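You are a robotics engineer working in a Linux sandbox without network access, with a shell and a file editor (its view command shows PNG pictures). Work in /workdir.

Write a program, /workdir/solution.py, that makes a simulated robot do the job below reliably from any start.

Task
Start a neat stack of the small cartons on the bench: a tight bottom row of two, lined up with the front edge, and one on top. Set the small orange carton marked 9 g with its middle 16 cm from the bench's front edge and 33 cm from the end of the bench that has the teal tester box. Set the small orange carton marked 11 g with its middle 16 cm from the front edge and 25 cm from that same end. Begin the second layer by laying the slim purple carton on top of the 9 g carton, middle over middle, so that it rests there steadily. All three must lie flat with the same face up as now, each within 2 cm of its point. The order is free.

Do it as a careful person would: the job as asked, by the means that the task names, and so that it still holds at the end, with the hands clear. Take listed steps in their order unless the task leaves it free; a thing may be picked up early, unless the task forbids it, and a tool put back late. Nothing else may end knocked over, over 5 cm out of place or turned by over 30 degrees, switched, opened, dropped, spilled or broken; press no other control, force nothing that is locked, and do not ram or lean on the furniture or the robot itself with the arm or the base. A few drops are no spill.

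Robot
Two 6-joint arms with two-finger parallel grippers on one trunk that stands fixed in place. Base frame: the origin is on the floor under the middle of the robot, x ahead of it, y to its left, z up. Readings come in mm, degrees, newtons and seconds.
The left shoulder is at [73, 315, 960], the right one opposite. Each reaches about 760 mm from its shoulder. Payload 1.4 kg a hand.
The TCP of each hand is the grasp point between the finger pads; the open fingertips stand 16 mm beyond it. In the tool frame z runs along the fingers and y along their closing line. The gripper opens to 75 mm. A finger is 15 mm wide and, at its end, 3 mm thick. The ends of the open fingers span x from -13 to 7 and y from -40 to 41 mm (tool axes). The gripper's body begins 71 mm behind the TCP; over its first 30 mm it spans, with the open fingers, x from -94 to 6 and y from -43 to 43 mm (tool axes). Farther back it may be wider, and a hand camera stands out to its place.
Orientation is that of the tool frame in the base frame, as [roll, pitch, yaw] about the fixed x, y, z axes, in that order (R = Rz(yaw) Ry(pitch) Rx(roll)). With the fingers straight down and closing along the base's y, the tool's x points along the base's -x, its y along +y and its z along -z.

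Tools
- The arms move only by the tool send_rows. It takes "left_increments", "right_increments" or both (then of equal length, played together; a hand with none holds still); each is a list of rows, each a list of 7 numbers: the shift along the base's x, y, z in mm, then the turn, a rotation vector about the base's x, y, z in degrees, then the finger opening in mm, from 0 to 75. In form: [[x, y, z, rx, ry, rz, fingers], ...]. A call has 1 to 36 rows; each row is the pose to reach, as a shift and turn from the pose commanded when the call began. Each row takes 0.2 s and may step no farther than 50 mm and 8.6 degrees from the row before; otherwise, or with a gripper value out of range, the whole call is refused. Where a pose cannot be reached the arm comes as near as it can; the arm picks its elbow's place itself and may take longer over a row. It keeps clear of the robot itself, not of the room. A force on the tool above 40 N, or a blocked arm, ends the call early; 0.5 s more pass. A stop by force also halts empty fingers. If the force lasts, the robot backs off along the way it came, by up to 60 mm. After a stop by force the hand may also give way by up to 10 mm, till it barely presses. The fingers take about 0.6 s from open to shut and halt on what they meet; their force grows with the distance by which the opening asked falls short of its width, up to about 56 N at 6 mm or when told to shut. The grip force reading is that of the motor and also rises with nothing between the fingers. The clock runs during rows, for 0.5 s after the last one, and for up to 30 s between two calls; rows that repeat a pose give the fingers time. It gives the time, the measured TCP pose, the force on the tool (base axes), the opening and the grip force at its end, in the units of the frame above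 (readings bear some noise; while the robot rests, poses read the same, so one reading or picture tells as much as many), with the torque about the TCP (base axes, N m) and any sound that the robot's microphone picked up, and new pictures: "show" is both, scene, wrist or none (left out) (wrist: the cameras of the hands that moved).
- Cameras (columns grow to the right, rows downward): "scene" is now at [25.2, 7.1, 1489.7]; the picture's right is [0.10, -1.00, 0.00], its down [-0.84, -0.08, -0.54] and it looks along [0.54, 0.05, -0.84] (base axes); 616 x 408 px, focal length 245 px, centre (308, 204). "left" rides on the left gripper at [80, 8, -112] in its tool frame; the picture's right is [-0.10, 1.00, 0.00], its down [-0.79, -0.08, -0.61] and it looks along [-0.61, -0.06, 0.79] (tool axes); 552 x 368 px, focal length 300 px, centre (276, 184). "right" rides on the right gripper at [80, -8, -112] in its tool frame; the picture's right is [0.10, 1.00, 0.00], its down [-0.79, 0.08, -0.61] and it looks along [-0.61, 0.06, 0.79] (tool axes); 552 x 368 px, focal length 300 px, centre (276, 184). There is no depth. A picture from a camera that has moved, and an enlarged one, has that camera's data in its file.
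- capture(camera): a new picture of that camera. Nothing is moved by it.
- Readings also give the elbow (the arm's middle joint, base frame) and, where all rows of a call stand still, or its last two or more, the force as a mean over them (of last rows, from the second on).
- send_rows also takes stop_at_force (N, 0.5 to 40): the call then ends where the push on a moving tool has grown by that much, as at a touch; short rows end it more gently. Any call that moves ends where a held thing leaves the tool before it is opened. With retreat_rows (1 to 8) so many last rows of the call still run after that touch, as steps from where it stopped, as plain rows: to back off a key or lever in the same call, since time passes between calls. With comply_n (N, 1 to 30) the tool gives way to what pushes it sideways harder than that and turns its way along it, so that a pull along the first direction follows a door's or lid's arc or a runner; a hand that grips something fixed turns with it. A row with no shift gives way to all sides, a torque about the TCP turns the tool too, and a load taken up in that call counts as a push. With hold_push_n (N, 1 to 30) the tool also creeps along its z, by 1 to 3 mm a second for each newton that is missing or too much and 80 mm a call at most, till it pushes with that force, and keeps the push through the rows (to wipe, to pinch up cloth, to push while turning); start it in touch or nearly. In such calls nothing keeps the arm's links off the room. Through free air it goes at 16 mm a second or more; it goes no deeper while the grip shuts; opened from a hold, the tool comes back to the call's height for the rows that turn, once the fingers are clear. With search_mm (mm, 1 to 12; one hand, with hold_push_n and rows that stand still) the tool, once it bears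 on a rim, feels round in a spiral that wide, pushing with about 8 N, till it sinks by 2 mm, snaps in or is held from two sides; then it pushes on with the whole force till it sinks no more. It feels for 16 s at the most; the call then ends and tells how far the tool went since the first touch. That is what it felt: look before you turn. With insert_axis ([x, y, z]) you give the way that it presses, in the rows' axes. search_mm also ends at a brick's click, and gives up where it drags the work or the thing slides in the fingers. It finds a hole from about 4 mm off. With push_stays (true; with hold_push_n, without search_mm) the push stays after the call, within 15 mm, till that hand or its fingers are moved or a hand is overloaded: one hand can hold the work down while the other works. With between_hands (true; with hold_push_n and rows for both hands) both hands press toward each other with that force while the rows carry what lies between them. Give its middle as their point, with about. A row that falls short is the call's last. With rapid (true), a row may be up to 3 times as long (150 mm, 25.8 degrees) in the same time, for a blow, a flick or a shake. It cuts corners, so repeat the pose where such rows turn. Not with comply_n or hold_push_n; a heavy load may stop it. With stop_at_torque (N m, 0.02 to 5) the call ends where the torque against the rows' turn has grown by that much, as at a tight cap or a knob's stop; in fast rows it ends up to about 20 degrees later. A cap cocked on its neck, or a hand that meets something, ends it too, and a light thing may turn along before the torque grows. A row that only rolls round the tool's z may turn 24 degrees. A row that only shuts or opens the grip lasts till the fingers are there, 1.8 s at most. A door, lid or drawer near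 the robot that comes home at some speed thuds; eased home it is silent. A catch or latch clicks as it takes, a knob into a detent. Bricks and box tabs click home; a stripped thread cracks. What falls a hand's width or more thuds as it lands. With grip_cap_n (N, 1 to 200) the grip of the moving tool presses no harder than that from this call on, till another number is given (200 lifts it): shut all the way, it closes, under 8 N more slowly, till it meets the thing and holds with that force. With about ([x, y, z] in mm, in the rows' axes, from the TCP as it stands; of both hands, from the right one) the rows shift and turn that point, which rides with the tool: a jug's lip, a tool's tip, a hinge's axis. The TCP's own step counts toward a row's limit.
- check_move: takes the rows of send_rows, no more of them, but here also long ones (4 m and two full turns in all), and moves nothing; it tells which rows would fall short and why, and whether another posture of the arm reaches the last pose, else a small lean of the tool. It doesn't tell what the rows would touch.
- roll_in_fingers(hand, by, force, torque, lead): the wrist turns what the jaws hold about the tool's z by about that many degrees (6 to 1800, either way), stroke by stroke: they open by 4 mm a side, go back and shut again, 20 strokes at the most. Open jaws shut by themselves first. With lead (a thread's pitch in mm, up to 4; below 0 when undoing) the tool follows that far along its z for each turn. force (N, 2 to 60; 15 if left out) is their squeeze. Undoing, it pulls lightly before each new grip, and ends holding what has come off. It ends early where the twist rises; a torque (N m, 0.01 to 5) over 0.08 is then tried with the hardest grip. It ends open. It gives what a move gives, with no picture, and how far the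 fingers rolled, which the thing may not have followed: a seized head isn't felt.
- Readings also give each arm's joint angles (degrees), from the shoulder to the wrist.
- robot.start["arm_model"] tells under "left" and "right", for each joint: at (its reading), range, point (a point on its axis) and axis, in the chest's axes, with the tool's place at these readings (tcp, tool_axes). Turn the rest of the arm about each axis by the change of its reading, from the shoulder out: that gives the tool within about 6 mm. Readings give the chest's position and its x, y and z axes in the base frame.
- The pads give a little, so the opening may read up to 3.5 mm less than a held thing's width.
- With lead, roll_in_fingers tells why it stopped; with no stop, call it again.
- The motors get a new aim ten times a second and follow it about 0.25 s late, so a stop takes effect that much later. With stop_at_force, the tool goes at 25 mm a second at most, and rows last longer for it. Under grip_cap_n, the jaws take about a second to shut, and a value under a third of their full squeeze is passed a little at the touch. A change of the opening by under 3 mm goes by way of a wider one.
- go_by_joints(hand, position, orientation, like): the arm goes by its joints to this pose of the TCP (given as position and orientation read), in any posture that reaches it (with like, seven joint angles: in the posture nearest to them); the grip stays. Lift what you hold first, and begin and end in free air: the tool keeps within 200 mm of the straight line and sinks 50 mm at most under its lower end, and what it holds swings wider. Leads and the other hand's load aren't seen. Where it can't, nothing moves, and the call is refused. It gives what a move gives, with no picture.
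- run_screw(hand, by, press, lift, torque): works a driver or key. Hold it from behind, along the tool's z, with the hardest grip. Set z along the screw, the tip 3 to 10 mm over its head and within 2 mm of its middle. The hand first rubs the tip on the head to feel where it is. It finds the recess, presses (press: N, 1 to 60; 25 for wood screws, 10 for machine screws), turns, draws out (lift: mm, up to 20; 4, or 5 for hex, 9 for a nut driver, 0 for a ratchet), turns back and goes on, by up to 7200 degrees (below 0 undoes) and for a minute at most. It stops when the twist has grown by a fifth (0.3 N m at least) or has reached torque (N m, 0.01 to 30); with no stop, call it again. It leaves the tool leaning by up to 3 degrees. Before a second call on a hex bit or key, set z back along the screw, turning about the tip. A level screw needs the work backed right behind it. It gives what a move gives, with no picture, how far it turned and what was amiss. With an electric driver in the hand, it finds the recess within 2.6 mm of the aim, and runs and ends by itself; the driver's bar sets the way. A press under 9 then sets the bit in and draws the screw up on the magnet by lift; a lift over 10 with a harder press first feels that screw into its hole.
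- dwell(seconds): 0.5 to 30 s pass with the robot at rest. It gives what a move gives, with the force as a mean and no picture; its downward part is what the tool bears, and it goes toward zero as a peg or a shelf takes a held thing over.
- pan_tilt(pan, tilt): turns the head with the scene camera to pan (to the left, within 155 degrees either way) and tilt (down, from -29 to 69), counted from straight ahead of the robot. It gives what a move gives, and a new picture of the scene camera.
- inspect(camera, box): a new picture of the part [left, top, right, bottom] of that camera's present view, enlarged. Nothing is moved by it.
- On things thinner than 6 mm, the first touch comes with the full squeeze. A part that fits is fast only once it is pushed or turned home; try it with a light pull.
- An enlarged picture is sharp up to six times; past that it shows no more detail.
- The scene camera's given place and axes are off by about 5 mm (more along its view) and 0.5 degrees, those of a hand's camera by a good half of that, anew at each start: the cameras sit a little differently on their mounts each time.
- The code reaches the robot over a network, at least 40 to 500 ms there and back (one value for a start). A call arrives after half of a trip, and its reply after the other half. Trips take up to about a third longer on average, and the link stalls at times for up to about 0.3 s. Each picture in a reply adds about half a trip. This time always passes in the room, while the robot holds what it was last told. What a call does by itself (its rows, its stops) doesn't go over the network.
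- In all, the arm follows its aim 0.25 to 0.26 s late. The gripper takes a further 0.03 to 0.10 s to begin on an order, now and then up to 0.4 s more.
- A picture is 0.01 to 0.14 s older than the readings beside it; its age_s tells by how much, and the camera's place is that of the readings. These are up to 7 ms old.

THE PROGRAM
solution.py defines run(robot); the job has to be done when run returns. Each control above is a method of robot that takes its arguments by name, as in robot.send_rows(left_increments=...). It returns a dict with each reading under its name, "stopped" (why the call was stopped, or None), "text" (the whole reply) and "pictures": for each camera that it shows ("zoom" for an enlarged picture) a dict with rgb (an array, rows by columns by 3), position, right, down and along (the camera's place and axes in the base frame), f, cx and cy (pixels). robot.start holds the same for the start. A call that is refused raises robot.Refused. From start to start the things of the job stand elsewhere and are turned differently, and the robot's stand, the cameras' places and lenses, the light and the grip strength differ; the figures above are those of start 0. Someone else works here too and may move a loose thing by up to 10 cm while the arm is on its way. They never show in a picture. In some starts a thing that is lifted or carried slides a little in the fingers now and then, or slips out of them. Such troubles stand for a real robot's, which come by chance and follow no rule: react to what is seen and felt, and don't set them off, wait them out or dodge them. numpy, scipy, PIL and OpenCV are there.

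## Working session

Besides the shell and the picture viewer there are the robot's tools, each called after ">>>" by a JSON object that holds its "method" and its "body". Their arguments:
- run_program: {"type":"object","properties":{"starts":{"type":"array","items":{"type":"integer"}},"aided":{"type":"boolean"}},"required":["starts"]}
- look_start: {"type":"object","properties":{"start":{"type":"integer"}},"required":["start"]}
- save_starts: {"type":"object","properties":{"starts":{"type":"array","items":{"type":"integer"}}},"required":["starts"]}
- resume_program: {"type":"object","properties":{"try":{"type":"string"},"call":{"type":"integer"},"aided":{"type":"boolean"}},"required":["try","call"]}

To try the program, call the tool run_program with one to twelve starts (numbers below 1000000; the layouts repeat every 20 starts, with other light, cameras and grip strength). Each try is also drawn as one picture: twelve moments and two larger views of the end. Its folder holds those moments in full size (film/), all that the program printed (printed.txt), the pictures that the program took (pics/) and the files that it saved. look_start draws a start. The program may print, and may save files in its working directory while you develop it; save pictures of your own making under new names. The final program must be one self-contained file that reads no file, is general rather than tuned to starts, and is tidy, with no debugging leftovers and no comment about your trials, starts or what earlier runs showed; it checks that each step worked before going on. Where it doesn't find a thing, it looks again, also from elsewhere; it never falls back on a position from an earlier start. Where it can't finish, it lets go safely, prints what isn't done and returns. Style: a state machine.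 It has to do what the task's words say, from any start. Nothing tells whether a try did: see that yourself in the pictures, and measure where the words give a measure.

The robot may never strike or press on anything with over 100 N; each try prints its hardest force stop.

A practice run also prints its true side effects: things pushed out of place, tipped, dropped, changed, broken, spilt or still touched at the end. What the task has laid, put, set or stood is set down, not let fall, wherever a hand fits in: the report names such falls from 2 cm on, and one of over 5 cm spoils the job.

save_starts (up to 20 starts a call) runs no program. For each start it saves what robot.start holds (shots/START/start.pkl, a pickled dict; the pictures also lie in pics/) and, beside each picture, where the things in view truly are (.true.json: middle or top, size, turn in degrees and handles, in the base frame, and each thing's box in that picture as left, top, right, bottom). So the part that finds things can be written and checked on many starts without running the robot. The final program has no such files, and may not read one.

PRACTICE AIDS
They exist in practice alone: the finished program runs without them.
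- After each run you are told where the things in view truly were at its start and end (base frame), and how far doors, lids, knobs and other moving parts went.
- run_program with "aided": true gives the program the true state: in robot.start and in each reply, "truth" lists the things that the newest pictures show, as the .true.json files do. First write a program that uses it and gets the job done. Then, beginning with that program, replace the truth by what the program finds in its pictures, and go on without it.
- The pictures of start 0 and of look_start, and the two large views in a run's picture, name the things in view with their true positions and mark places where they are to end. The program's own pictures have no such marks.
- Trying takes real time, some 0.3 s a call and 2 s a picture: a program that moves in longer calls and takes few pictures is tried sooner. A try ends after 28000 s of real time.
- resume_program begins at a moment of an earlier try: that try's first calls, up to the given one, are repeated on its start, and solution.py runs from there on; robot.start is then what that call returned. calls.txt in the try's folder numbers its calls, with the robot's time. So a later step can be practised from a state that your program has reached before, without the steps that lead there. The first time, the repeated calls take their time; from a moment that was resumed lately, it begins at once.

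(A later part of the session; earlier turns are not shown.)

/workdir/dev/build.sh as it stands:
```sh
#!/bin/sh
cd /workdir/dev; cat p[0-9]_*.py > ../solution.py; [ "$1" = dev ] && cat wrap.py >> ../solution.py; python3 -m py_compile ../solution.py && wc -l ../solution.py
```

```bash
cd /workdir/dev; cat p5_survey.py p6_job.py wrap.py
```

```text
# ---------------------------------------------------------------- the survey

LABEL_LENGTHS = {NINE: (17.0, 22.0), ELEVEN: (22.5, 28.0), PURPLE: (23.0, 31.0)}
COLOURS = {NINE: "orange", ELEVEN: "orange", PURPLE: "purple"}
# Spreads for fitting a carton that lies flat: at a known height, and at any height.
FLAT, FLAT_AT_ANY_HEIGHT = (30, 30, 0.01, 0.01, 0.01, 20), (30, 30, 8, 0.01, 0.01, 20)
LIFTS = (0.0, SIZES["orange"][2])  # on the bench, and on another carton


def outline_mask(view, colour):
    """Pixels that may belong to a carton of this colour; the purple one may lie over an orange one."""
    return view.mask(colour) + 0.8 * view.mask("purple") * (colour == "orange")


def sight_cartons(view, bench, colour):
    """Rough poses of what may be cartons of this colour in the whole view, the likeliest first."""
    size = SIZES[colour]
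    grid = Grid(Pose.level([0, 0, BENCH_Z + size[2]], 0), (150, 900), (-600, 800), 2.0)
    on_bench = (bench.margin(grid.points) > -10) & (bench.measure(grid.points)[0] < 540)
    unexplained, outline, sighted = view.mask(colour).astype(np.uint8), outline_mask(view, colour), []
    for _ in range(2):
        blobs = ((view.top_view(unexplained, grid) > 0.5) & on_bench).astype(np.uint8)
        count, labels = cv2.connectedComponents(cv2.dilate(blobs, square(9)))
        for label in range(1, count):
            points = grid.points[(labels == label) & (blobs > 0)]
            if 400 < len(points) * grid.step ** 2 < 20000:
                middle = Carton(colour, Pose.level(points.mean(0) - UP * size[2] / 2, 0))
                sighted.append(match_outline(view, outline, middle, 55, range(-90, 90, 6)))
        for (_, carton), mask in itertools.product(sighted, (unexplained, outline)):
            paint_hull(mask, view.project(carton.points()), 0)
    return [carton for score, carton in sorted(sighted, key=lambda found: -found[0]) if score > 0.3]


def lifted_in_view(view, carton, lift):
    """The carton at another height, such that the view shows it in the same place."""
    return carton.at(Pose(view.on_plane(carton.pose.p, carton.pose.p[2] - carton.lift + lift), carton.pose.R))


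def examine(view, rough):
    """The share of its outline that an enlarged view shows of a sighted carton, and its exact pose."""
    outline = np.maximum(view.mask(rough.colour), 0.6 * view.hidden)
    _, start = match_outline(view, outline, rough, 14, range(-12, 13, 3))
    _, start = best_fit(view, [start.shifted(step * start.pose.R[:, 0]) for step in (0, 6, -6)], FLAT)
    nearer = unit((view.pose.p - start.pose.p) * [1, 1, 0])
    starts = [lifted_in_view(view, start.shifted(step * nearer), lift) for lift in LIFTS for step in (0, 4.5)]
    return best_fit(view, starts, FLAT, reaches=SHORT_REACH)


def supported(view, carton, known):
    """The carton on the bench or, if that place is taken, on another one; None if neither can be."""
    for lift in LIFTS:
        resting = lifted_in_view(view, carton, lift)
        free = all(other.distance(resting.points((12, 8, 3))).min() > -4 for other in known)
        if free and (lift == 0 or any(other.covers(resting.pose.p) for other in known)):
            return resting
    return None


def read_label(view, carton):
    """The name that the print on the carton's upper face gives, or an empty one."""
    length, _ = label_extent(view, carton)
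    return next((name for name, (least, most) in LABEL_LENGTHS.items()
                 if COLOURS[name] == carton.colour and least < length < most), "")


def find_cartons(link, scene, bench):
    """The cartons that the head camera shows, by name, and how far the bench seems to be above its level."""
    seen, found, rises = [], [], []
    for colour, expected in (("purple", 1), ("orange", 2)):
        sighted = sight_cartons(scene, bench, colour)[:expected + 2]
        for n, rough in enumerate(sighted):
            if sum(carton.colour == colour for _, carton in seen) < expected:
                view = link.enlarge(scene, rough.pose.p, 6)
                hide_cartons(view, [carton for _, carton in seen] + sighted[n + 1:])
                share, carton = examine(view, rough)
                if share > 0.6:
                    seen.append((view, carton))
    for view, carton in sorted(seen, key=lambda sighting: sighting[1].colour):
        carton = supported(view, carton, found)
        if carton:
            found.append(replace(carton, name=read_label(view, carton)))
            if carton.colour == "orange":
                rises.append(fit_edges(view, carton, carton.pose, FLAT_AT_ANY_HEIGHT, SHORT_REACH)[1].lift - carton.lift)
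    for carton in found:
        if any(other.lift > carton.lift + 4 and carton.covers(other.pose.p) for other in found):
            carton.name = ""
    cartons = {carton.name: carton for carton in found if carton.name}
    for carton in found:
        unused = [name for name in COLOURS if COLOURS[name] == carton.colour and name not in cartons]
        if not carton.name and len(unused) == 1:
            cartons[unused[0]] = replace(carton, name=unused[0])
    return cartons, np.mean(rises or [0.0])


def shows_stranger(view, layout, cartons, centre):
    """Whether a hand's view shows a carton near the centre where none is expected."""
    coloured = ((view.mask("orange") | view.mask("purple")) & (view.hidden == 0)).astype(np.uint8)
    for carton in cartons:
        grown = carton.pose.place(carton.pose.local(carton.points()) * (1 + 14 / carton.size))
        paint_hull(coloured, view.project(grown), 0)
    grid = Grid.around(centre, BENCH_Z + 11, 80, 2.0)
    strange = view.top_view(cv2.morphologyEx(coloured, cv2.MORPH_OPEN, square(5)), grid) > 0.5
    strange &= (layout.bench.margin(grid.points) > 15) & (layout.clutter.distance(grid.points) > 30)
    return strange.sum() * grid.step ** 2 > 250


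def goal_is_ready(view, layout, held, goal):
    """Whether a hand's view shows nothing new at the goal, and what is to bear the held carton unmoved."""
    others = layout.others(held.name)
    if shows_stranger(view, layout, [held, *others], goal.p):
        return False
    hide_cartons(view, [held])
    for base in others:
        if base.covers(goal.p):
            face = np.zeros_like(view.hidden)
            paint_hull(face, view.project(base.points()[1::2]))
            face = (face > 0) & (view.hidden == 0)
            if face.sum() > 200 and np.mean(view.paint(base.colour)[face] > 0.35) < 0.7:
                return False
    return True


# ---------------------------------------------------------------- the job

class State(Enum):
    SURVEY = auto()
    CALIBRATE = auto()
    CHOOSE = auto()
    APPROACH = auto()
    GRASP = auto()
    CARRY = auto()
    LINE_UP = auto()
    SET_DOWN = auto()
    PUT_BACK = auto()
    RELEASE = auto()
    ABORT = auto()
    RETREAT = auto()
    LET_GO = auto()
    FINISH = auto()


# Where to look from, in turn: the head's pan and tilt, and the parked hands' x and y.
VIEWPOINTS = ((0, 55, 170, 510), (-20, 55, 110, 560), (20, 50, 110, 560), (0, 66, 80, 540))
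NEAT = (8.0, 5.0)  # off its point and out of line: beyond this a carton is set again, at first
GOOD = (14.0, 10.0)  # beyond this it is not done
MOST_MOVES = 20
MOST_HAND_ERROR = 25.0  # a carton that seems farther off than this has been moved
PRESS_DRIFT = 2.0  # the leaning hand slides a carton this far forward as it presses it down

# How far the carton may seem to be from where it is expected: the radius to search and the fit's spread.
FIRST_SIGHT, NEXT_SIGHT = (40, (20, 20, 10, 4, 4, 10)), (14, (6, 6, 5, 2, 2, 3))
BETWEEN_PADS = (8, 3, 8, 0.01, 4, 0.01)  # spread for a held carton, which can only slide and pivot


class Job:
    """The state machine. Each state's method does its step, checks it and names the next state."""

    def __init__(self, robot):
        self.link = Link(robot)
        self.hands = [Hand(self.link, name) for name in ("left", "right")]
        self.planner = Planner(self.hands)
        self.viewpoint = 0
        self.scene = self.layout = self.plan = self.grain = None
        self.in_hand = None  # the held carton's pose in the tool's frame
        self.pick_error = None
        self.rise, self.calibrated = 0.0, False
        self.fallen = set()  # cartons that slipped out and have not been set down since
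        self.moves = 0
        self.set_downs = Counter()

    def run(self):
        state = State.SURVEY
        while state is not State.FINISH:
            try:
                state = getattr(self, state.name.lower())()
            except self.link.robot.Refused as refusal:
                print("The robot refused a call:", refusal)
                state = State.FINISH if state is State.LET_GO else State.LET_GO
        self.report()

    # ------------------------------------------------------------ looking and choosing

    def survey(self):
        """Park the hands and find the bench and the cartons, from elsewhere if need be."""
        self.layout = self.plan = None
        for _ in VIEWPOINTS:
            pan, tilt, x, y = VIEWPOINTS[self.viewpoint]
            for hand in self.hands:
                park = Pose([x, hand.side * y, 1000], pointing_down(hand.side * 30, 0))
                if np.linalg.norm(hand.pose.p - park.p) > 30:
                    hand.move(park, pace=42.0)
            self.scene = self.link.head_view("pan_tilt", pan=pan, tilt=tilt)
            bench = Bench.find(self.scene)
            cartons, self.rise = find_cartons(self.link, self.scene, bench) if bench else ({}, 0.0)
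            if len(cartons) == len(COLOURS):
                self.layout = Layout(bench, cartons, Clutter(self.scene, bench, cartons.values()))
                return State.CHOOSE if self.calibrated else State.CALIBRATE
            self.viewpoint = (self.viewpoint + 1) % len(VIEWPOINTS)
        return State.FINISH

    def calibrate(self):
        """Correct the head camera's height by the cartons' known size, which sets the scale of all measures."""
        self.calibrated = True
        if abs(self.rise) < 3:
            return State.CHOOSE
        self.link.head_rise = -self.rise
        return State.SURVEY

    def is_done(self, name, limits):
        return name not in self.fallen and self.layout.in_place(name, *limits)

    def choose(self):
        """Plan the next move, and note the grain where it ends while the hands are out of the way."""
        fussy = [name for name in COLOURS if self.set_downs[name] < 2 and not self.layout.is_covered(name)]
        wanted = [name for name in COLOURS if not self.is_done(name, NEAT if name in fussy else GOOD)]
        if not wanted or self.moves >= MOST_MOVES:
            return State.FINISH
        self.moves += 1
        self.plan = self.planner.next_move(self.layout, wanted)
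        if self.plan is None:
            return State.FINISH
        self.grain = GrainMap(self.link.enlarge(self.scene, self.plan.goal.p, 3), self.plan.goal.p)
        return State.APPROACH

    @property
    def wary(self):
        """Whether to heed small signs of a change; not when the survey has just shown them to be false."""
        return not self.planner.aborts_of(self.plan.carton)

    def look(self, carton):
        """A picture from the working hand, for finding this carton in."""
        view = self.plan.hand.look()
        hide_neighbours(view, carton, self.layout.others(carton.name))
        return view

    # ------------------------------------------------------------ picking up

    def sight_target(self, radius, spread):
        """Find the carton in the hand's view and learn the hand's error from it; False if it is not
        where the survey had it, or has a new neighbour."""
        hand, carton = self.plan.hand, self.plan.carton
        view = self.look(carton)
        outline = np.clip(view.paint(carton.colour), 0.6 * view.hidden, 1)
        _, matched = match_outline(view, outline, carton, radius, range(-12, 13, 3))
        share, seen = best_fit(view, [carton, matched], spread, carton.pose)
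        correction = carton.pose @ seen.pose.inverse()
        tool, view.pose = correction @ hand.pose, correction @ view.pose
        if share < 0.55 or np.linalg.norm(tool.p - hand.read().p) > MOST_HAND_ERROR + 12 * (not self.wary):
            return False
        hand.believe(tool)
        return not (self.wary and shows_stranger(view, self.layout, self.layout.cartons.values(), carton.pose.p))

    def approach(self):
        """Bring the open fingers over the carton, by sight."""
        hand, carton = self.plan.hand, self.plan.carton
        hover = hover_pose(carton.pose @ self.plan.grip)
        hand.opening = self.plan.opening
        if hand.move(hover_pose(hover), hover.moved(8 * UP)) or not self.sight_target(*FIRST_SIGHT):
            return State.ABORT
        if hand.settle(hover, 3.0) or not self.sight_target(*NEXT_SIGHT):
            return State.ABORT
        return State.GRASP

    def grasp(self):
        """Go down round the carton, see that it is between the fingers, and shut them."""
        hand, carton = self.plan.hand, self.plan.carton
        pick = carton.pose @ self.plan.grip
        for _ in range(3):
            hand.move(pick, pace=15.0, stop_at_force=GUARD_FORCE)
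            if not self.sight_target(*NEXT_SIGHT):
                return State.ABORT
            miss = np.abs(carton.pose.R.T @ (hand.pose.p - pick.p))
            if np.all(miss < (5, 2.5, 2.5)):
                break
        if np.any(miss > (12, 8, 7)):
            return State.ABORT
        hand.set_fingers(0.0)
        if not hand.holds(carton):
            hand.set_fingers(self.plan.opening)
            return State.ABORT
        lying = hand.pose.inverse() @ carton.pose
        across = np.sign(lying.R[1, 1]) * np.array([0.0, 1.0, 0.0])
        self.in_hand = lying.moved(lying.p * [0, -1, 0], np.degrees(np.cross(lying.R[:, 1], across)))
        self.pick_error = hand.error
        return State.CARRY

    # ------------------------------------------------------------ carrying and setting down

    @property
    def held(self):
        return self.plan.carton.at(self.plan.hand.pose @ self.in_hand)

    @property
    def holding(self):
        return self.in_hand is not None and self.plan.hand.holds(self.plan.carton)

    def tool_for(self, pose):
        return pose @ self.in_hand.inverse()

    def bring(self, *poses, **options):
        """Move the carton through these poses if it is still held; gives why that stopped early, or None."""
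        return self.plan.hand.move(*map(self.tool_for, poses), **options) if self.holding else "not held"

    def sight_held(self):
        """Measure how the carton sits in the fingers now, as it may have slid; gives the view."""
        held = self.held
        view = self.look(held)
        share, seen = best_fit(view, [held.shifted(-slid * UP) for slid in (0, 6, 12, -6)], BETWEEN_PADS, held.pose)
        if share > 0.5:
            self.in_hand = self.plan.hand.pose.inverse() @ seen.pose
        return view

    def sight_place(self):
        """Locate the carton in the hand and the hand by the grain; gives the view, or None without a match."""
        view = self.sight_held()
        match, tool = self.grain.locate(view, self.plan.hand.pose)
        if match < 0.45:
            return None
        self.plan.hand.believe(tool)
        return view

    def carry(self):
        """Lift the carton and bring it, low over the bench and round the other things, beside its goal."""
        self.bring(self.plan.route[0], pace=10.0)
        self.sight_held()
        stopped = self.bring(*self.plan.route, pace=20.0)
        if not self.holding:
            return State.RELEASE
        return State.PUT_BACK if stopped else State.LINE_UP

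    def line_up(self):
        """See where the hand truly is and that the goal is as it was, and go over the goal."""
        plan, stop = self.plan, self.plan.route[-1]
        view = self.sight_place()
        end = plan.carton.at(plan.goal)
        if view is None and end.lift < 4 and np.linalg.norm(end.pose.p - plan.carton.pose.p) > 60:
            # Too far to go on unguided beside a neighbour: set down here, which leaves only a short move.
            self.plan = plan._replace(goal=stop.at_height(end.pose.p[2]))
        elif view and self.wary and not goal_is_ready(view, self.layout, self.held, plan.goal):
            return State.PUT_BACK
        self.bring(*entry(stop, self.plan.goal), self.plan.goal.moved(10 * UP), pace=9.0)
        return State.SET_DOWN if self.holding else State.RELEASE

    def lower(self, goal):
        """Lower the held carton until the hand feels it bear on what is under the goal."""
        self.bring(goal, pace=6.0, stop_at_force=GUARD_FORCE)
        for depth in (7, 12, 17):
            pressed = goal.moved(-depth * UP)
            if self.bring(pressed, pace=6.0, stop_at_force=GUARD_FORCE) or self.held.pose.p[2] - pressed.p[2] > 4.5:
                break

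    def set_down(self):
        """Trim the carton's place by sight, lower it, and see that it has come down on its goal."""
        hand, goal = self.plan.hand, self.plan.goal
        aim = goal.moved(PRESS_DRIFT * unit(hand.pose.R[:, 0] * [1, 1, 0]))
        for attempt in range(3):
            if attempt:
                self.bring(self.held.pose.moved(8 * UP), pace=6.0)
            self.sight_place()
            if self.holding:
                hand.settle(self.tool_for(aim.moved(8 * UP)), 1.5)
                self.lower(aim)
            if not self.holding:
                return State.RELEASE
            self.sight_place()
            shift, rotation = self.held.pose.to(goal)
            if np.linalg.norm(shift[:2]) < 3.5 and abs(rotation[2]) < 2.5 and shift[2] > -6:
                break
        self.set_downs[self.plan.carton.name] += 1
        self.fallen.discard(self.plan.carton.name)
        return State.RELEASE

    def put_back(self):
        """The way or the goal is not free: return the carton to where it came from."""
        plan, hand = self.plan, self.plan.hand
        self.planner.aborted.append(plan)
        reached = np.argmin([np.linalg.norm(pose.p - self.held.pose.p) for pose in plan.route])
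        self.bring(*plan.route[reached::-1], pace=20.0)
        hand.error = self.pick_error
        self.bring(plan.carton.pose.moved(10 * UP), pace=9.0, stop_at_force=GUARD_FORCE)
        self.lower(plan.carton.pose)
        return State.RELEASE

    def release(self):
        """Ease off and open the fingers a little; if the carton has slipped out, leave them as they are."""
        hand, carton = self.plan.hand, self.plan.carton
        if self.holding:
            hand.move(hand.pose.moved(0.7 * UP))
        else:
            self.fallen.add(carton.name)
        hand.set_fingers(min(max(hand.width, carton.size[1]) + 14, FULLY_OPEN) if hand.width > 10 else hand.width)
        self.in_hand = None
        return State.RETREAT

    def abort(self):
        """The carton was not where or as it was expected: note that, and go to look again."""
        self.planner.aborted.append(self.plan)
        return State.RETREAT

    def retreat(self):
        """Rise clear of the cartons."""
        hand = self.plan.hand
        clear = hand.pose.moved(30 * UP)
        for _ in range(2):
            hand.move(clear, hover_pose(clear), pace=15.0)
            if hand.pose.p[2] > clear.p[2]:
                hand.opening = FULLY_OPEN
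                return State.SURVEY
        self.layout = None
        return State.FINISH

    def let_go(self):
        """The job cannot go on: set down what is held and take the hand away."""
        if self.holding:
            self.lower(self.held.pose.at_height(BENCH_Z + self.held.size[2] / 2))
            self.release()
        if self.plan:
            self.retreat()
        self.layout = None
        return State.FINISH

    def report(self):
        if self.layout is None:
            print("Not done: the three cartons were not seen in their places.")
            return
        undone = [name for name in COLOURS if not self.is_done(name, GOOD)]
        print(f"Not done: not set in place: {', '.join(undone)}." if undone else "Done: the three cartons are stacked.")


def run(robot):
    Job(robot).run()


# ======== practice logging (not part of the final program)
import pickle as _pk
_LOG=[];_TXT=open('trace.txt','w');np.set_printoptions(precision=1,suppress=True,linewidth=220)
def _p(*a): print(*a,file=_TXT);_TXT.flush()
_call=Link.call
def _lcall(self,control,**k):
    o=_call(self,control,**k);_LOG.append((control,k,o))
    if control=='send_rows':
        h='left' if 'left_increments' in k else 'right';r=k[h+'_increments']
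        _p(f"    [{len(_LOG)}] t{o['t']} {h[0]} n{len(r)} d{np.array(r[-1])} -> p{np.array(o[h+'_position'])} F{np.array(o[h+'_wrist_force'])} w{o[h+'_gripper_width']} g{o[h+'_gripper_force']}",('STOP '+str(o['stopped'])) if o['stopped'] else '',[l for l in o['text'].split('\n') if 'reach' in l or 'sound' in l or 'hear' in l] or '')
    return o
Link.call=_lcall
_mv=Hand.move
def _move(self,*g,**k):
    s=_mv(self,*g,**k);_p('        miss',np.r_[g[-1].to(self.pose)]);return s
Hand.move=_move
_bf=best_fit
_CTX=[];_ST=[''];_JOB=[]
def best_fit(v,starts,sp,prior=None,reaches=WIDE_REACH):
    q,k=_bf(v,starts,sp,prior,reaches);c=starts[0]
    if _ST[0]=='survey' and reaches is WIDE_REACH: return q,k
    _CTX.append(dict(n=len(_LOG),state=_ST[0],cam=(v.pose.p,v.pose.R),colour=c.colour,name=c.name,start=(c.pose.p,c.pose.R),fit=(k.pose.p,k.pose.R),q=q,spread=sp))
    _p(f'      [{len(_LOG)}] fit {c.colour} q{q:.2f} d{np.r_[c.pose.to(k.pose)]} at{k.pose.p} yaw{k.pose.yaw:.1f} tilt{k.pose.tilt:.1f}',*[f"TRUE {t['centre']} {t['yaw']} {t.get('tilt')}" for t in (_LOG[-1][2].get('truth') or []) if c.name and t['name'][:2]=={NINE:'9 ',ELEVEN:'11',PURPLE:'12'}[c.name]]);return q,k
_loc=GrainMap.locate
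def _locate(self,v,t):
    m,tt=_loc(self,v,t);_p(f'      grain {m:.2f} d{np.r_[t.to(tt)]}');return m,tt
GrainMap.locate=_locate
_ss=shows_stranger
def shows_stranger(*a):
    r=_ss(*a)
    if r:_p('      STRANGER')
    return r
def _wrap(name):
    f=getattr(Job,name)
    def g(self):
        _p('==',name,f'[{len(_LOG)}]');_ST[0]=name;r=f(self)
        if name=='survey' and self.layout:
            _p('    rise %.1f'%self.rise)
            for n,c in self.layout.cartons.items():_p('   ',n,c.pose.p,'yaw %.1f tilt %.1f'%(c.pose.yaw,c.pose.tilt),'off',c.pose.p-self.layout.goal(n).p)
        if name=='choose' and r is State.APPROACH:
            p=self.plan;_p(f"    plan {p.carton.name} {p.hand.name} c{p.cost:.1f} lean{np.degrees(np.arccos(-p.grip.R[2,2])):.0f} s{p.grip.place(FINGERTIP)[0]:.0f} o{p.opening} h{p.route[0].p[2]-811:.0f} stop{(p.route[-1].p-p.goal.p)[:2]} bend{(p.route[7].p-(p.route[0].p+p.route[-1].p)/2)[:2]} goal{p.goal.p} {p.goal.yaw:.0f}")
        if name in('grasp','set_down'):
            _p('    error',np.r_[self.plan.hand.error],'held',*( (self.held.pose.p,'yaw %.1f tilt %.1f'%(self.held.pose.yaw,self.held.pose.tilt)) if self.in_hand is not None else ()))
            for t in (self.link.readings.get('truth') or []):
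                if t['name'][:2]=={NINE:'9 ',ELEVEN:'11',PURPLE:'12'}[self.plan.carton.name]:_p('    TRUE',t['centre'],t['yaw'],t.get('tilt'))
        return r
    setattr(Job,name,g)
for _s in State:
    if hasattr(Job,_s.name.lower()):_wrap(_s.name.lower())
_run=run
def run(robot):
    try:_run(robot)
    finally:_pk.dump([('start',{},robot.start)]+_LOG,open('log.pkl','wb'));_pk.dump(_CTX,open('ctx.pkl','wb'))
```

```bash
cd /workdir/dev; ./build.sh dev; cat seq.py; cat tr.py; ls ../runs | tail -8
```

```text
1468 ../solution.py
import sys,re,glob
for d in sys.argv[1:]:
    out=[]
    for l in open(d+'/trace.txt'):
        m=re.match(r'== (\w+) \[(\d+)\]',l)
        if m: out.append({'survey':'| S','choose':'','approach':'a','grasp':'g','carry':'c','line_up':'l','calibrate':'','set_down':'d','release':'r','retreat':'','put_back':'PUTBACK'}.get(m.group(1),m.group(1).upper())+(m.group(2) if m.group(1) in('survey',) else ''))
        m=re.match(r'\s+plan (\S+) .*?(left|right) c(\S+) lean(\d+) s(\S+)',l)
        if m: out.append(f'{m.group(1)}{m.group(2)[0].upper()}{m.group(4)}')
        if 'STRANGER' in l: out.append('STRANGER')
        if 'STOP' in l: out.append('STOP')
        if 'out of reach' in l: out.append('OOR')
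    print(d.split('/')[-1],' '.join(o for o in out if o))
import sys,re
d,a,b=sys.argv[1],int(sys.argv[2]),int(sys.argv[3]);n=0;L=open(f'/workdir/runs/{d}/trace.txt').read().split('\n')
for i,l in enumerate(L):
    m=re.search(r'\[(\d+)\]',l)
    if m:n=int(m.group(1))
    if not a<=n<=b or l.strip().startswith('miss'):continue
    m=re.match(r'\s+\[(\d+)\] t\S+ (\w) n(\d+) d\[(.*?)\] -> p\[(.*?)\] F\[(.*?)\] w(\S+) g(\S+)(.*)',l)
    if m:
        f=lambda s,k=3:' '.join('%.0f'%float(x) for x in s.split()[:k])
        ms=re.search(r'miss \[(.*)\]',L[i+1])
        l=f"[{m[1]}] d({f(m[4],6)}) z{float(m[5].split()[2]):.0f} Fz{float(m[6].split()[2]):.0f} w{m[7]}"+(f" miss({f(ms[1])})" if ms else '')+m[9][:60].rstrip()
    print(re.sub(r'\s+',' ',l).replace('[ ','[')[:150])
007_start19
007_start9
008_start16
008_start17
008_start21
008_start28
008_start33
008_start34
```

>>> {"method": "run_program", "body": {"starts": [40,41,42,43,44,45,46,47,48,49], "aided": true}}

```text
start 40: the program ran to its end; ended at 211 s after 105 calls; force stops 0; side effects: none; picture: runs/009_start40/film.png
truly, at the start (base frame, mm): 9 g roller box middle [452.0, 423.0, 811.0], turned 180.0 degrees; bench top top [700.0, 550.0, 800.0], turned 180.0 degrees; 11 g roller box middle [426.0, -72.0, 811.0], turned 180.0 degrees; 12 mm spark plug box middle [594.0, 64.0, 811.0], turned 180.0 degrees; sundries drawer middle [493.0, 68.0, 679.0], slid to 0.0 (shut 0.0, open 330.0)
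truly, at the end (base frame, mm): 9 g roller box middle [458.0, 77.0, 811.0], turned 89.0 degrees; bench top top [700.0, 550.0, 800.0], turned 180.0 degrees; 11 g roller box middle [458.0, -3.0, 811.0], turned -90.0 degrees; 12 mm spark plug box middle [456.0, 78.0, 833.0], turned 90.0 degrees
truly, parts that move: sundries drawer slides from 0 (shut) to 330 (open) mm: 0 at the start, 0 to 0 on the way, 0 at the end; tester power switch turns from -12 (shut) to 12 (open) degrees: -12 at the start, -12 to -12 on the way, -12 at the end; plugs drawer slides from 0 (shut) to 330 (open) mm: 0 at the start, 0 to 0 on the way, 0 at the end
Done: the three cartons are stacked.

start 41: the program ran to its end; ended at 216 s after 126 calls; force stops 0; side effects: none; picture: runs/009_start41/film.png
truly, at the start (base frame, mm): 9 g roller box middle [490.0, 137.0, 811.0], turned 180.0 degrees; bench top top [750.0, 500.0, 800.0], turned 180.0 degrees; 11 g roller box middle [507.0, -173.0, 811.0], turned 180.0 degrees; 12 mm spark plug box middle [638.0, -127.0, 811.0], turned 180.0 degrees; plugs drawer middle [543.0, 500.0, 679.0], slid to 0.0 (shut 0.0, open 330.0)
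truly, at the end (base frame, mm): 9 g roller box middle [510.0, 28.0, 811.0], turned 90.0 degrees; bench top top [750.0, 500.0, 800.0], turned 180.0 degrees; 11 g roller box middle [509.0, -51.0, 811.0], turned -91.0 degrees; 12 mm spark plug box middle [509.0, 25.0, 833.0], turned -90.0 degrees
truly, parts that move: plugs drawer slides from 0 (shut) to 330 (open) mm: 0 at the start, 0 to 0 on the way, 0 at the end; sundries drawer slides from 0 (shut) to 330 (open) mm: 0 at the start, 0 to 0 on the way, 0 at the end; tester power switch turns from -12 (shut) to 12 (open) degrees: -12 at the start, -12 to -12 on the way, -12 at the end; test button slides from 0 (shut) to 4 (open) mm: -0 at the start, -0 to -0 on the way, -0 at the end
Done: the three cartons are stacked.

start 42: the program ran to its end; ended at 199 s after 103 calls; force stops 0; side effects: none; picture: runs/009_start42/film.png
truly, at the start (base frame, mm): 9 g roller box middle [446.0, 184.0, 811.0], turned 180.0 degrees; bench top top [700.0, 500.0, 800.0], turned 180.0 degrees; 11 g roller box middle [463.0, -234.0, 811.0], turned 180.0 degrees; 12 mm spark plug box middle [542.0, -136.0, 811.0], turned 180.0 degrees; plugs drawer middle [493.0, 500.0, 679.0], slid to 0.0 (shut 0.0, open 330.0); sundries drawer middle [493.0, 18.0, 679.0], slid to 0.0 (shut 0.0, open 330.0); blackened bulb middle [700.0, -151.0, 832.0], turned 180.0 degrees; indicator bulb middle [700.0, -116.0, 832.0], turned 180.0 degrees; indicator bulb middle [700.0, -81.0, 832.0], turned 180.0 degrees; bulb rack middle [700.0, -134.0, 812.0], turned 180.0 degrees
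truly, at the end (base frame, mm): 9 g roller box middle [457.0, 27.0, 811.0], turned 90.0 degrees; bench top top [700.0, 500.0, 800.0], turned 180.0 degrees; 11 g roller box middle [457.0, -50.0, 811.0], turned -90.0 degrees; 12 mm spark plug box middle [455.0, 28.0, 833.0], turned -90.0 degrees
truly, parts that move: plugs drawer slides from 0 (shut) to 330 (open) mm: 0 at the start, 0 to 0 on the way, 0 at the end; sundries drawer slides from 0 (shut) to 330 (open) mm: 0 at the start, 0 to 0 on the way, 0 at the end; test button slides from 0 (shut) to 4 (open) mm: -0 at the start, -0 to -0 on the way, -0 at the end; tester power switch turns from -12 (shut) to 12 (open) degrees: -12 at the start, -12 to -12 on the way, -12 at the end
Done: the three cartons are stacked.

start 43: the program ran to its end; ended at 243 s after 116 calls; force stops 0; side effects: none; picture: runs/009_start43/film.png
truly, at the start (base frame, mm): 9 g roller box middle [397.0, 228.0, 811.0], turned 180.0 degrees; bench top top [650.0, 450.0, 800.0], turned 180.0 degrees; 11 g roller box middle [401.0, -215.0, 811.0], turned 180.0 degrees; 12 mm spark plug box middle [519.0, -141.0, 811.0], turned 180.0 degrees; sundries drawer middle [443.0, -32.0, 679.0], slid to 0.0 (shut 0.0, open 330.0); indicator bulb middle [650.0, -175.0, 832.0], turned 180.0 degrees; blackened bulb middle [650.0, -210.0, 832.0], turned 180.0 degrees; indicator bulb middle [650.0, -140.0, 832.0], turned 180.0 degrees; bulb rack middle [650.0, -194.0, 812.0], turned 180.0 degrees
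truly, at the end (base frame, mm): 9 g roller box middle [407.0, -21.0, 811.0], turned 90.0 degrees; bench top top [650.0, 450.0, 800.0], turned 180.0 degrees; 11 g roller box middle [408.0, -100.0, 811.0], turned -90.0 degrees; 12 mm spark plug box middle [407.0, -22.0, 833.0], turned -90.0 degrees; plugs drawer middle [443.0, 450.0, 679.0], slid to 0.0 (shut 0.0, open 330.0)
truly, parts that move: sundries drawer slides from 0 (shut) to 330 (open) mm: 0 at the start, 0 to 0 on the way, 0 at the end; plugs drawer slides from 0 (shut) to 330 (open) mm: 0 at the start, 0 to 0 on the way, 0 at the end
Done: the three cartons are stacked.

start 44: the program ran to its end; ended at 191 s after 110 calls; force stops 0; side effects: none; picture: runs/009_start44/film.png
truly, at the start (base frame, mm): 9 g roller box middle [439.0, 220.0, 811.0], turned 180.0 degrees; bench top top [700.0, 500.0, 800.0], turned 180.0 degrees; 11 g roller box middle [436.0, -152.0, 811.0], turned 180.0 degrees; 12 mm spark plug box middle [548.0, -51.0, 811.0], turned 180.0 degrees; plugs drawer middle [493.0, 500.0, 679.0], slid to 0.0 (shut 0.0, open 330.0); sundries drawer middle [493.0, 18.0, 679.0], slid to 0.0 (shut 0.0, open 330.0)
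truly, at the end (base frame, mm): 9 g roller box middle [458.0, 27.0, 811.0], turned 90.0 degrees; bench top top [700.0, 500.0, 800.0], turned 180.0 degrees; 11 g roller box middle [458.0, -49.0, 811.0], turned -90.0 degrees; 12 mm spark plug box middle [457.0, 25.0, 833.0], turned -90.0 degrees
truly, parts that move: plugs drawer slides from 0 (shut) to 330 (open) mm: 0 at the start, 0 to 0 on the way, 0 at the end; sundries drawer slides from 0 (shut) to 330 (open) mm: 0 at the start, 0 to 0 on the way, 0 at the end; tester power switch turns from -12 (shut) to 12 (open) degrees: -12 at the start, -12 to -12 on the way, -12 at the end; test button slides from 0 (shut) to 4 (open) mm: -0 at the start, -0 to -0 on the way, -0 at the end
Done: the three cartons are stacked.

start 45: the program ran to its end; ended at 181 s after 88 calls; force stops 0; side effects: none; picture: runs/009_start45/film.png
truly, at the start (base frame, mm): 9 g roller box middle [456.0, 215.0, 811.0], turned 180.0 degrees; bench top top [700.0, 500.0, 800.0], turned 180.0 degrees; 11 g roller box middle [474.0, -150.0, 811.0], turned 180.0 degrees; 12 mm spark plug box middle [567.0, -58.0, 811.0], turned 180.0 degrees; plugs drawer middle [493.0, 500.0, 679.0], slid to 0.0 (shut 0.0, open 330.0); sundries drawer middle [493.0, 18.0, 679.0], slid to 0.0 (shut 0.0, open 330.0); indicator bulb middle [700.0, -106.0, 832.0], turned 180.0 degrees; indicator bulb middle [700.0, -71.0, 832.0], turned 180.0 degrees; bulb rack middle [700.0, -124.0, 812.0], turned 180.0 degrees
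truly, at the end (base frame, mm): 9 g roller box middle [458.0, 29.0, 811.0], turned 89.0 degrees; bench top top [700.0, 500.0, 800.0], turned 180.0 degrees; 11 g roller box middle [458.0, -50.0, 811.0], turned -90.0 degrees; 12 mm spark plug box middle [454.0, 27.0, 833.0], turned -90.0 degrees
truly, parts that move: plugs drawer slides from 0 (shut) to 330 (open) mm: 0 at the start, 0 to 0 on the way, 0 at the end; sundries drawer slides from 0 (shut) to 330 (open) mm: 0 at the start, 0 to 0 on the way, 0 at the end; tester power switch turns from -12 (shut) to 12 (open) degrees: -12 at the start, -12 to -12 on the way, -12 at the end; test button slides from 0 (shut) to 4 (open) mm: -0 at the start, -0 to -0 on the way, -0 at the end
Done: the three cartons are stacked.

start 46: the program ran to its end; ended at 182 s after 95 calls; force stops 0; side effects: none; picture: runs/009_start46/film.png
truly, at the start (base frame, mm): 9 g roller box middle [436.0, 194.0, 811.0], turned 180.0 degrees; bench top top [700.0, 450.0, 800.0], turned 180.0 degrees; 11 g roller box middle [445.0, -220.0, 811.0], turned 180.0 degrees; 12 mm spark plug box middle [537.0, -171.0, 811.0], turned 180.0 degrees; plugs drawer middle [493.0, 450.0, 679.0], slid to 0.0 (shut 0.0, open 330.0); sundries drawer middle [493.0, -32.0, 679.0], slid to 0.0 (shut 0.0, open 330.0); blackened bulb middle [700.0, -203.0, 832.0], turned 180.0 degrees; indicator bulb middle [700.0, -168.0, 832.0], turned 180.0 degrees; indicator bulb middle [700.0, -133.0, 832.0], turned 180.0 degrees; bulb rack middle [700.0, -186.0, 812.0], turned 180.0 degrees
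truly, at the end (base frame, mm): 9 g roller box middle [459.0, -22.0, 811.0], turned 90.0 degrees; bench top top [700.0, 450.0, 800.0], turned 180.0 degrees; 11 g roller box middle [459.0, -102.0, 811.0], turned -90.0 degrees; 12 mm spark plug box middle [459.0, -23.0, 833.0], turned -90.0 degrees
truly, parts that move: plugs drawer slides from 0 (shut) to 330 (open) mm: 0 at the start, 0 to 0 on the way, 0 at the end; sundries drawer slides from 0 (shut) to 330 (open) mm: 0 at the start, 0 to 0 on the way, 0 at the end; test button slides from 0 (shut) to 4 (open) mm: -0 at the start, -0 to -0 on the way, -0 at the end
Done: the three cartons are stacked.

start 47: the program ran to its end; ended at 219 s after 133 calls; force stops 0; side effects: none; picture: runs/009_start47/film.png
truly, at the start (base frame, mm): 9 g roller box middle [371.0, 276.0, 811.0], turned -180.0 degrees; bench top top [650.0, 500.0, 800.0], turned -180.0 degrees; 11 g roller box middle [356.0, -112.0, 811.0], turned -180.0 degrees; 12 mm spark plug box middle [503.0, -21.0, 811.0], turned -180.0 degrees; sundries drawer middle [443.0, 19.0, 679.0], slid to 0.0 (shut 0.0, open 330.0); indicator bulb middle [650.0, -99.0, 832.0], turned 180.0 degrees; indicator bulb middle [650.0, -64.0, 832.0], turned -180.0 degrees; blackened bulb middle [650.0, -134.0, 832.0], turned -180.0 degrees; bulb rack middle [650.0, -118.0, 812.0], turned -180.0 degrees
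truly, at the end (base frame, mm): 9 g roller box middle [406.0, 26.0, 811.0], turned 90.0 degrees; bench top top [650.0, 500.0, 800.0], turned -180.0 degrees; 11 g roller box middle [407.0, -52.0, 811.0], turned -90.0 degrees; 12 mm spark plug box middle [404.0, 27.0, 833.0], turned 89.0 degrees; plugs drawer middle [443.0, 500.0, 679.0], slid to 0.0 (shut 0.0, open 330.0)
truly, parts that move: sundries drawer slides from 0 (shut) to 330 (open) mm: 0 at the start, 0 to 0 on the way, 0 at the end; plugs drawer slides from 0 (shut) to 330 (open) mm: 0 at the start, 0 to 0 on the way, 0 at the end; tester power switch turns from -12 (shut) to 12 (open) degrees: -12 at the start, -12 to -12 on the way, -12 at the end
Done: the three cartons are stacked.

start 48: the program ran to its end; ended at 186 s after 105 calls; force stops 0; side effects: none; picture: runs/009_start48/film.png
truly, at the start (base frame, mm): 9 g roller box middle [512.0, 162.0, 811.0], turned 180.0 degrees; bench top top [750.0, 550.0, 800.0], turned 180.0 degrees; 11 g roller box middle [472.0, -103.0, 811.0], turned 180.0 degrees; 12 mm spark plug box middle [658.0, -81.0, 811.0], turned 180.0 degrees; plugs drawer middle [543.0, 550.0, 679.0], slid to 0.0 (shut 0.0, open 330.0); sundries drawer middle [543.0, 68.0, 679.0], slid to 0.0 (shut 0.0, open 330.0)
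truly, at the end (base frame, mm): 9 g roller box middle [510.0, 82.0, 811.0], turned 90.0 degrees; bench top top [750.0, 550.0, 800.0], turned 180.0 degrees; 11 g roller box middle [509.0, -3.0, 811.0], turned -90.0 degrees; 12 mm spark plug box middle [508.0, 82.0, 833.0], turned -90.0 degrees
truly, parts that move: plugs drawer slides from 0 (shut) to 330 (open) mm: 0 at the start, 0 to 0 on the way, 0 at the end; sundries drawer slides from 0 (shut) to 330 (open) mm: 0 at the start, 0 to 0 on the way, 0 at the end; tester power switch turns from -12 (shut) to 12 (open) degrees: -12 at the start, -12 to -12 on the way, -12 at the end; test button slides from 0 (shut) to 4 (open) mm: -0 at the start, -0 to -0 on the way, -0 at the end
Done: the three cartons are stacked.

start 49: the program ran to its end; ended at 194 s after 90 calls; force stops 0; side effects: none; picture: runs/009_start49/film.png
truly, at the start (base frame, mm): 9 g roller box middle [452.0, 140.0, 811.0], turned 180.0 degrees; bench top top [700.0, 500.0, 800.0], turned 180.0 degrees; 11 g roller box middle [435.0, -224.0, 811.0], turned 180.0 degrees; 12 mm spark plug box middle [568.0, -132.0, 811.0], turned 180.0 degrees; plugs drawer middle [493.0, 500.0, 679.0], slid to 0.0 (shut 0.0, open 330.0); sundries drawer middle [493.0, 18.0, 679.0], slid to 0.0 (shut 0.0, open 330.0); blackened bulb middle [700.0, -165.0, 832.0], turned 180.0 degrees; indicator bulb middle [700.0, -130.0, 832.0], turned 180.0 degrees; indicator bulb middle [700.0, -95.0, 832.0], turned 180.0 degrees; bulb rack middle [700.0, -148.0, 812.0], turned 180.0 degrees
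truly, at the end (base frame, mm): 9 g roller box middle [458.0, 30.0, 811.0], turned 89.0 degrees; bench top top [700.0, 500.0, 800.0], turned 180.0 degrees; 11 g roller box middle [458.0, -49.0, 811.0], turned -89.0 degrees; 12 mm spark plug box middle [457.0, 30.0, 833.0], turned -89.0 degrees
truly, parts that move: plugs drawer slides from 0 (shut) to 330 (open) mm: 0 at the start, 0 to 0 on the way, 0 at the end; sundries drawer slides from 0 (shut) to 330 (open) mm: 0 at the start, 0 to 0 on the way, 0 at the end; tester power switch turns from -12 (shut) to 12 (open) degrees: -12 at the start, -12 to -12 on the way, -12 at the end; test button slides from 0 (shut) to 4 (open) mm: -0 at the start, -0 to -0 on the way, -0 at the end
Done: the three cartons are stacked.
```

```bash
cd /workdir/dev; python3 seq.py ../runs/009_start*; cat t25.py; python3 t25.py '009_*'
```

```text
009_start40 | S0 | S6 11R20 a ABORT | S14 11R20 a g c l d r | S42 9L20 a g c l d r | S71 purpleL35 a g c l d r | S100
009_start41 | S0 | S6 11R25 a g c STOP r | S22 11R20 a g ABORT | S35 11R20 a g c l d r | S63 9L30 a g c l d r | S90 purpleR35 a g c l d r | S121
009_start42 | S0 9L20 a ABORT | S12 11R20 a g c l d r | S39 9L20 a g c l d r | S66 purpleR20 a g c l d r | S98
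009_start43 | S0 | S6 11R20 a g c l d r | S36 9L20 a g c STOP r | S54 9L20 a g c l d r | S84 purpleR20 a g c l d r | S111
009_start44 | S0 | S6 11R20 a g c l d r | S32 9L20 a g c STOP r | S50 9L20 a g c l d r | S77 purpleR30 a g c l d r | S105
009_start45 | S0 11R20 a g c l d r | S27 9L20 a g c l d r | S54 purpleR30 a g c l d r | S83
009_start46 | S0 | S6 11R20 a g c l d r | S31 9L20 a g c l d r | S58 purpleR20 a g c l d r | S90
009_start47 | S0 | S6 11R20 a g c l d r | S33 9L20 a g c STOP r | S51 9L20 a g c r | S71 9L20 a g c l d r | S97 purpleL25 a g c l d r | S128
009_start48 | S0 | S6 9L20 a ABORT | S16 9L20 a g c l d r | S45 11R35 a g c l d r | S72 purpleR45 a g c l d r | S100
009_start49 | S0 9L20 a g c l d r | S30 11R20 a g c l d r | S57 purpleR25 a g c l d r | S85
import re,glob,sys,numpy as np
np.set_printoptions(precision=1,suppress=True,linewidth=200)
R={}
v=lambda s:np.array([float(x) for x in s.split()])
for p in sorted(glob.glob('../runs/'+sys.argv[1])):
    st=None;held=None
    for l in open(p+'/trace.txt'):
        m=re.match(r'\s+plan (\S+) .*?(left|right) c\S+ lean(\d+).*goal\[(.*?)\] (\S+)',l)
        if m:name,hand,lean,goal=m[1],m[2],int(m[3]),v(m[4]);held=None;first=None
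        m=re.match(r'== (\w+)',l)
        if m:st=m[1]
        m=re.search(r'held \[(.*?)\]',l)
        if m and st=='set_down':held=v(m[1])
        m=re.match(r'\s+(9|11|purple)( g)? carton \[(.*?)\]',l)
        if m and held is not None and m[1]==name:
            s=v(m[3]);f=np.array([1,-1 if hand=='left' else 1,1])
            if np.linalg.norm(s-goal)<15:R.setdefault((name=='purple',hand),[]).append(np.r_[lean,((held-goal)*f),((s-held)*f)[:2],((s-goal)*f)[:2]])
            held=None
print('lean | held-goal x fwd z | survey-held x fwd | survey-goal x fwd')
for k,A in R.items():
    A=np.array(A);print(k,len(A),'mean',A.mean(0),'sd',A.std(0))
A=np.array(R[(False,'left')]+R[(False,'right')]);print(A[np.argsort(A[:,0])][:,[0,2,5,7]].T)
lean | held-goal x fwd z | survey-held x fwd | survey-goal x fwd
(False, 'right') 10 mean [21.5 -0.7  0.3  0.  -0.   0.9 -0.7  1.3] sd [4.5 0.9 0.4 0.8 0.1 0.6 1.  0.8]
(False, 'left') 10 mean [21.  -0.9 -0.3  1.3 -0.7  1.8 -1.6  1.5] sd [3.  1.  0.7 1.  0.3 0.8 1.1 1.1]
(True, 'left') 2 mean [30.  -1.  -2.4  0.6 -0.5  1.8 -1.5 -0.6] sd [5.  0.3 0.4 0.1 0.3 0.3 0.6 0.1]
(True, 'right') 8 mean [28.1 -0.6 -0.1 -0.  -0.  -0.5 -0.7 -0.6] sd [8.3 1.  1.  0.3 0.3 0.8 1.1 1. ]
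[[20.  20.  20.  20.  20.  20.  20.  20.  20.  20.  20.  20.  20.  20.  20.  20.  20.  20.  30.  35. ]
 [-0.8 -1.  -0.9  0.2 -1.   0.2  0.3 -1.3  0.7  0.3  0.8  0.3  0.4 -0.3  0.8 -0.4  0.   0.3  0.5  0.7]
 [ 1.3  2.8  2.4  2.8  2.   1.8  2.2  0.2  1.6  0.6  0.6  0.2  1.9  1.3  0.4  0.6  1.5 -0.1  2.   1.3]
 [ 0.5  1.8  1.5  3.   1.   2.   2.5 -1.1  2.3  0.9  1.4  0.5  2.3  1.   1.2  0.2  1.5  0.2  2.5  2. ]]
```

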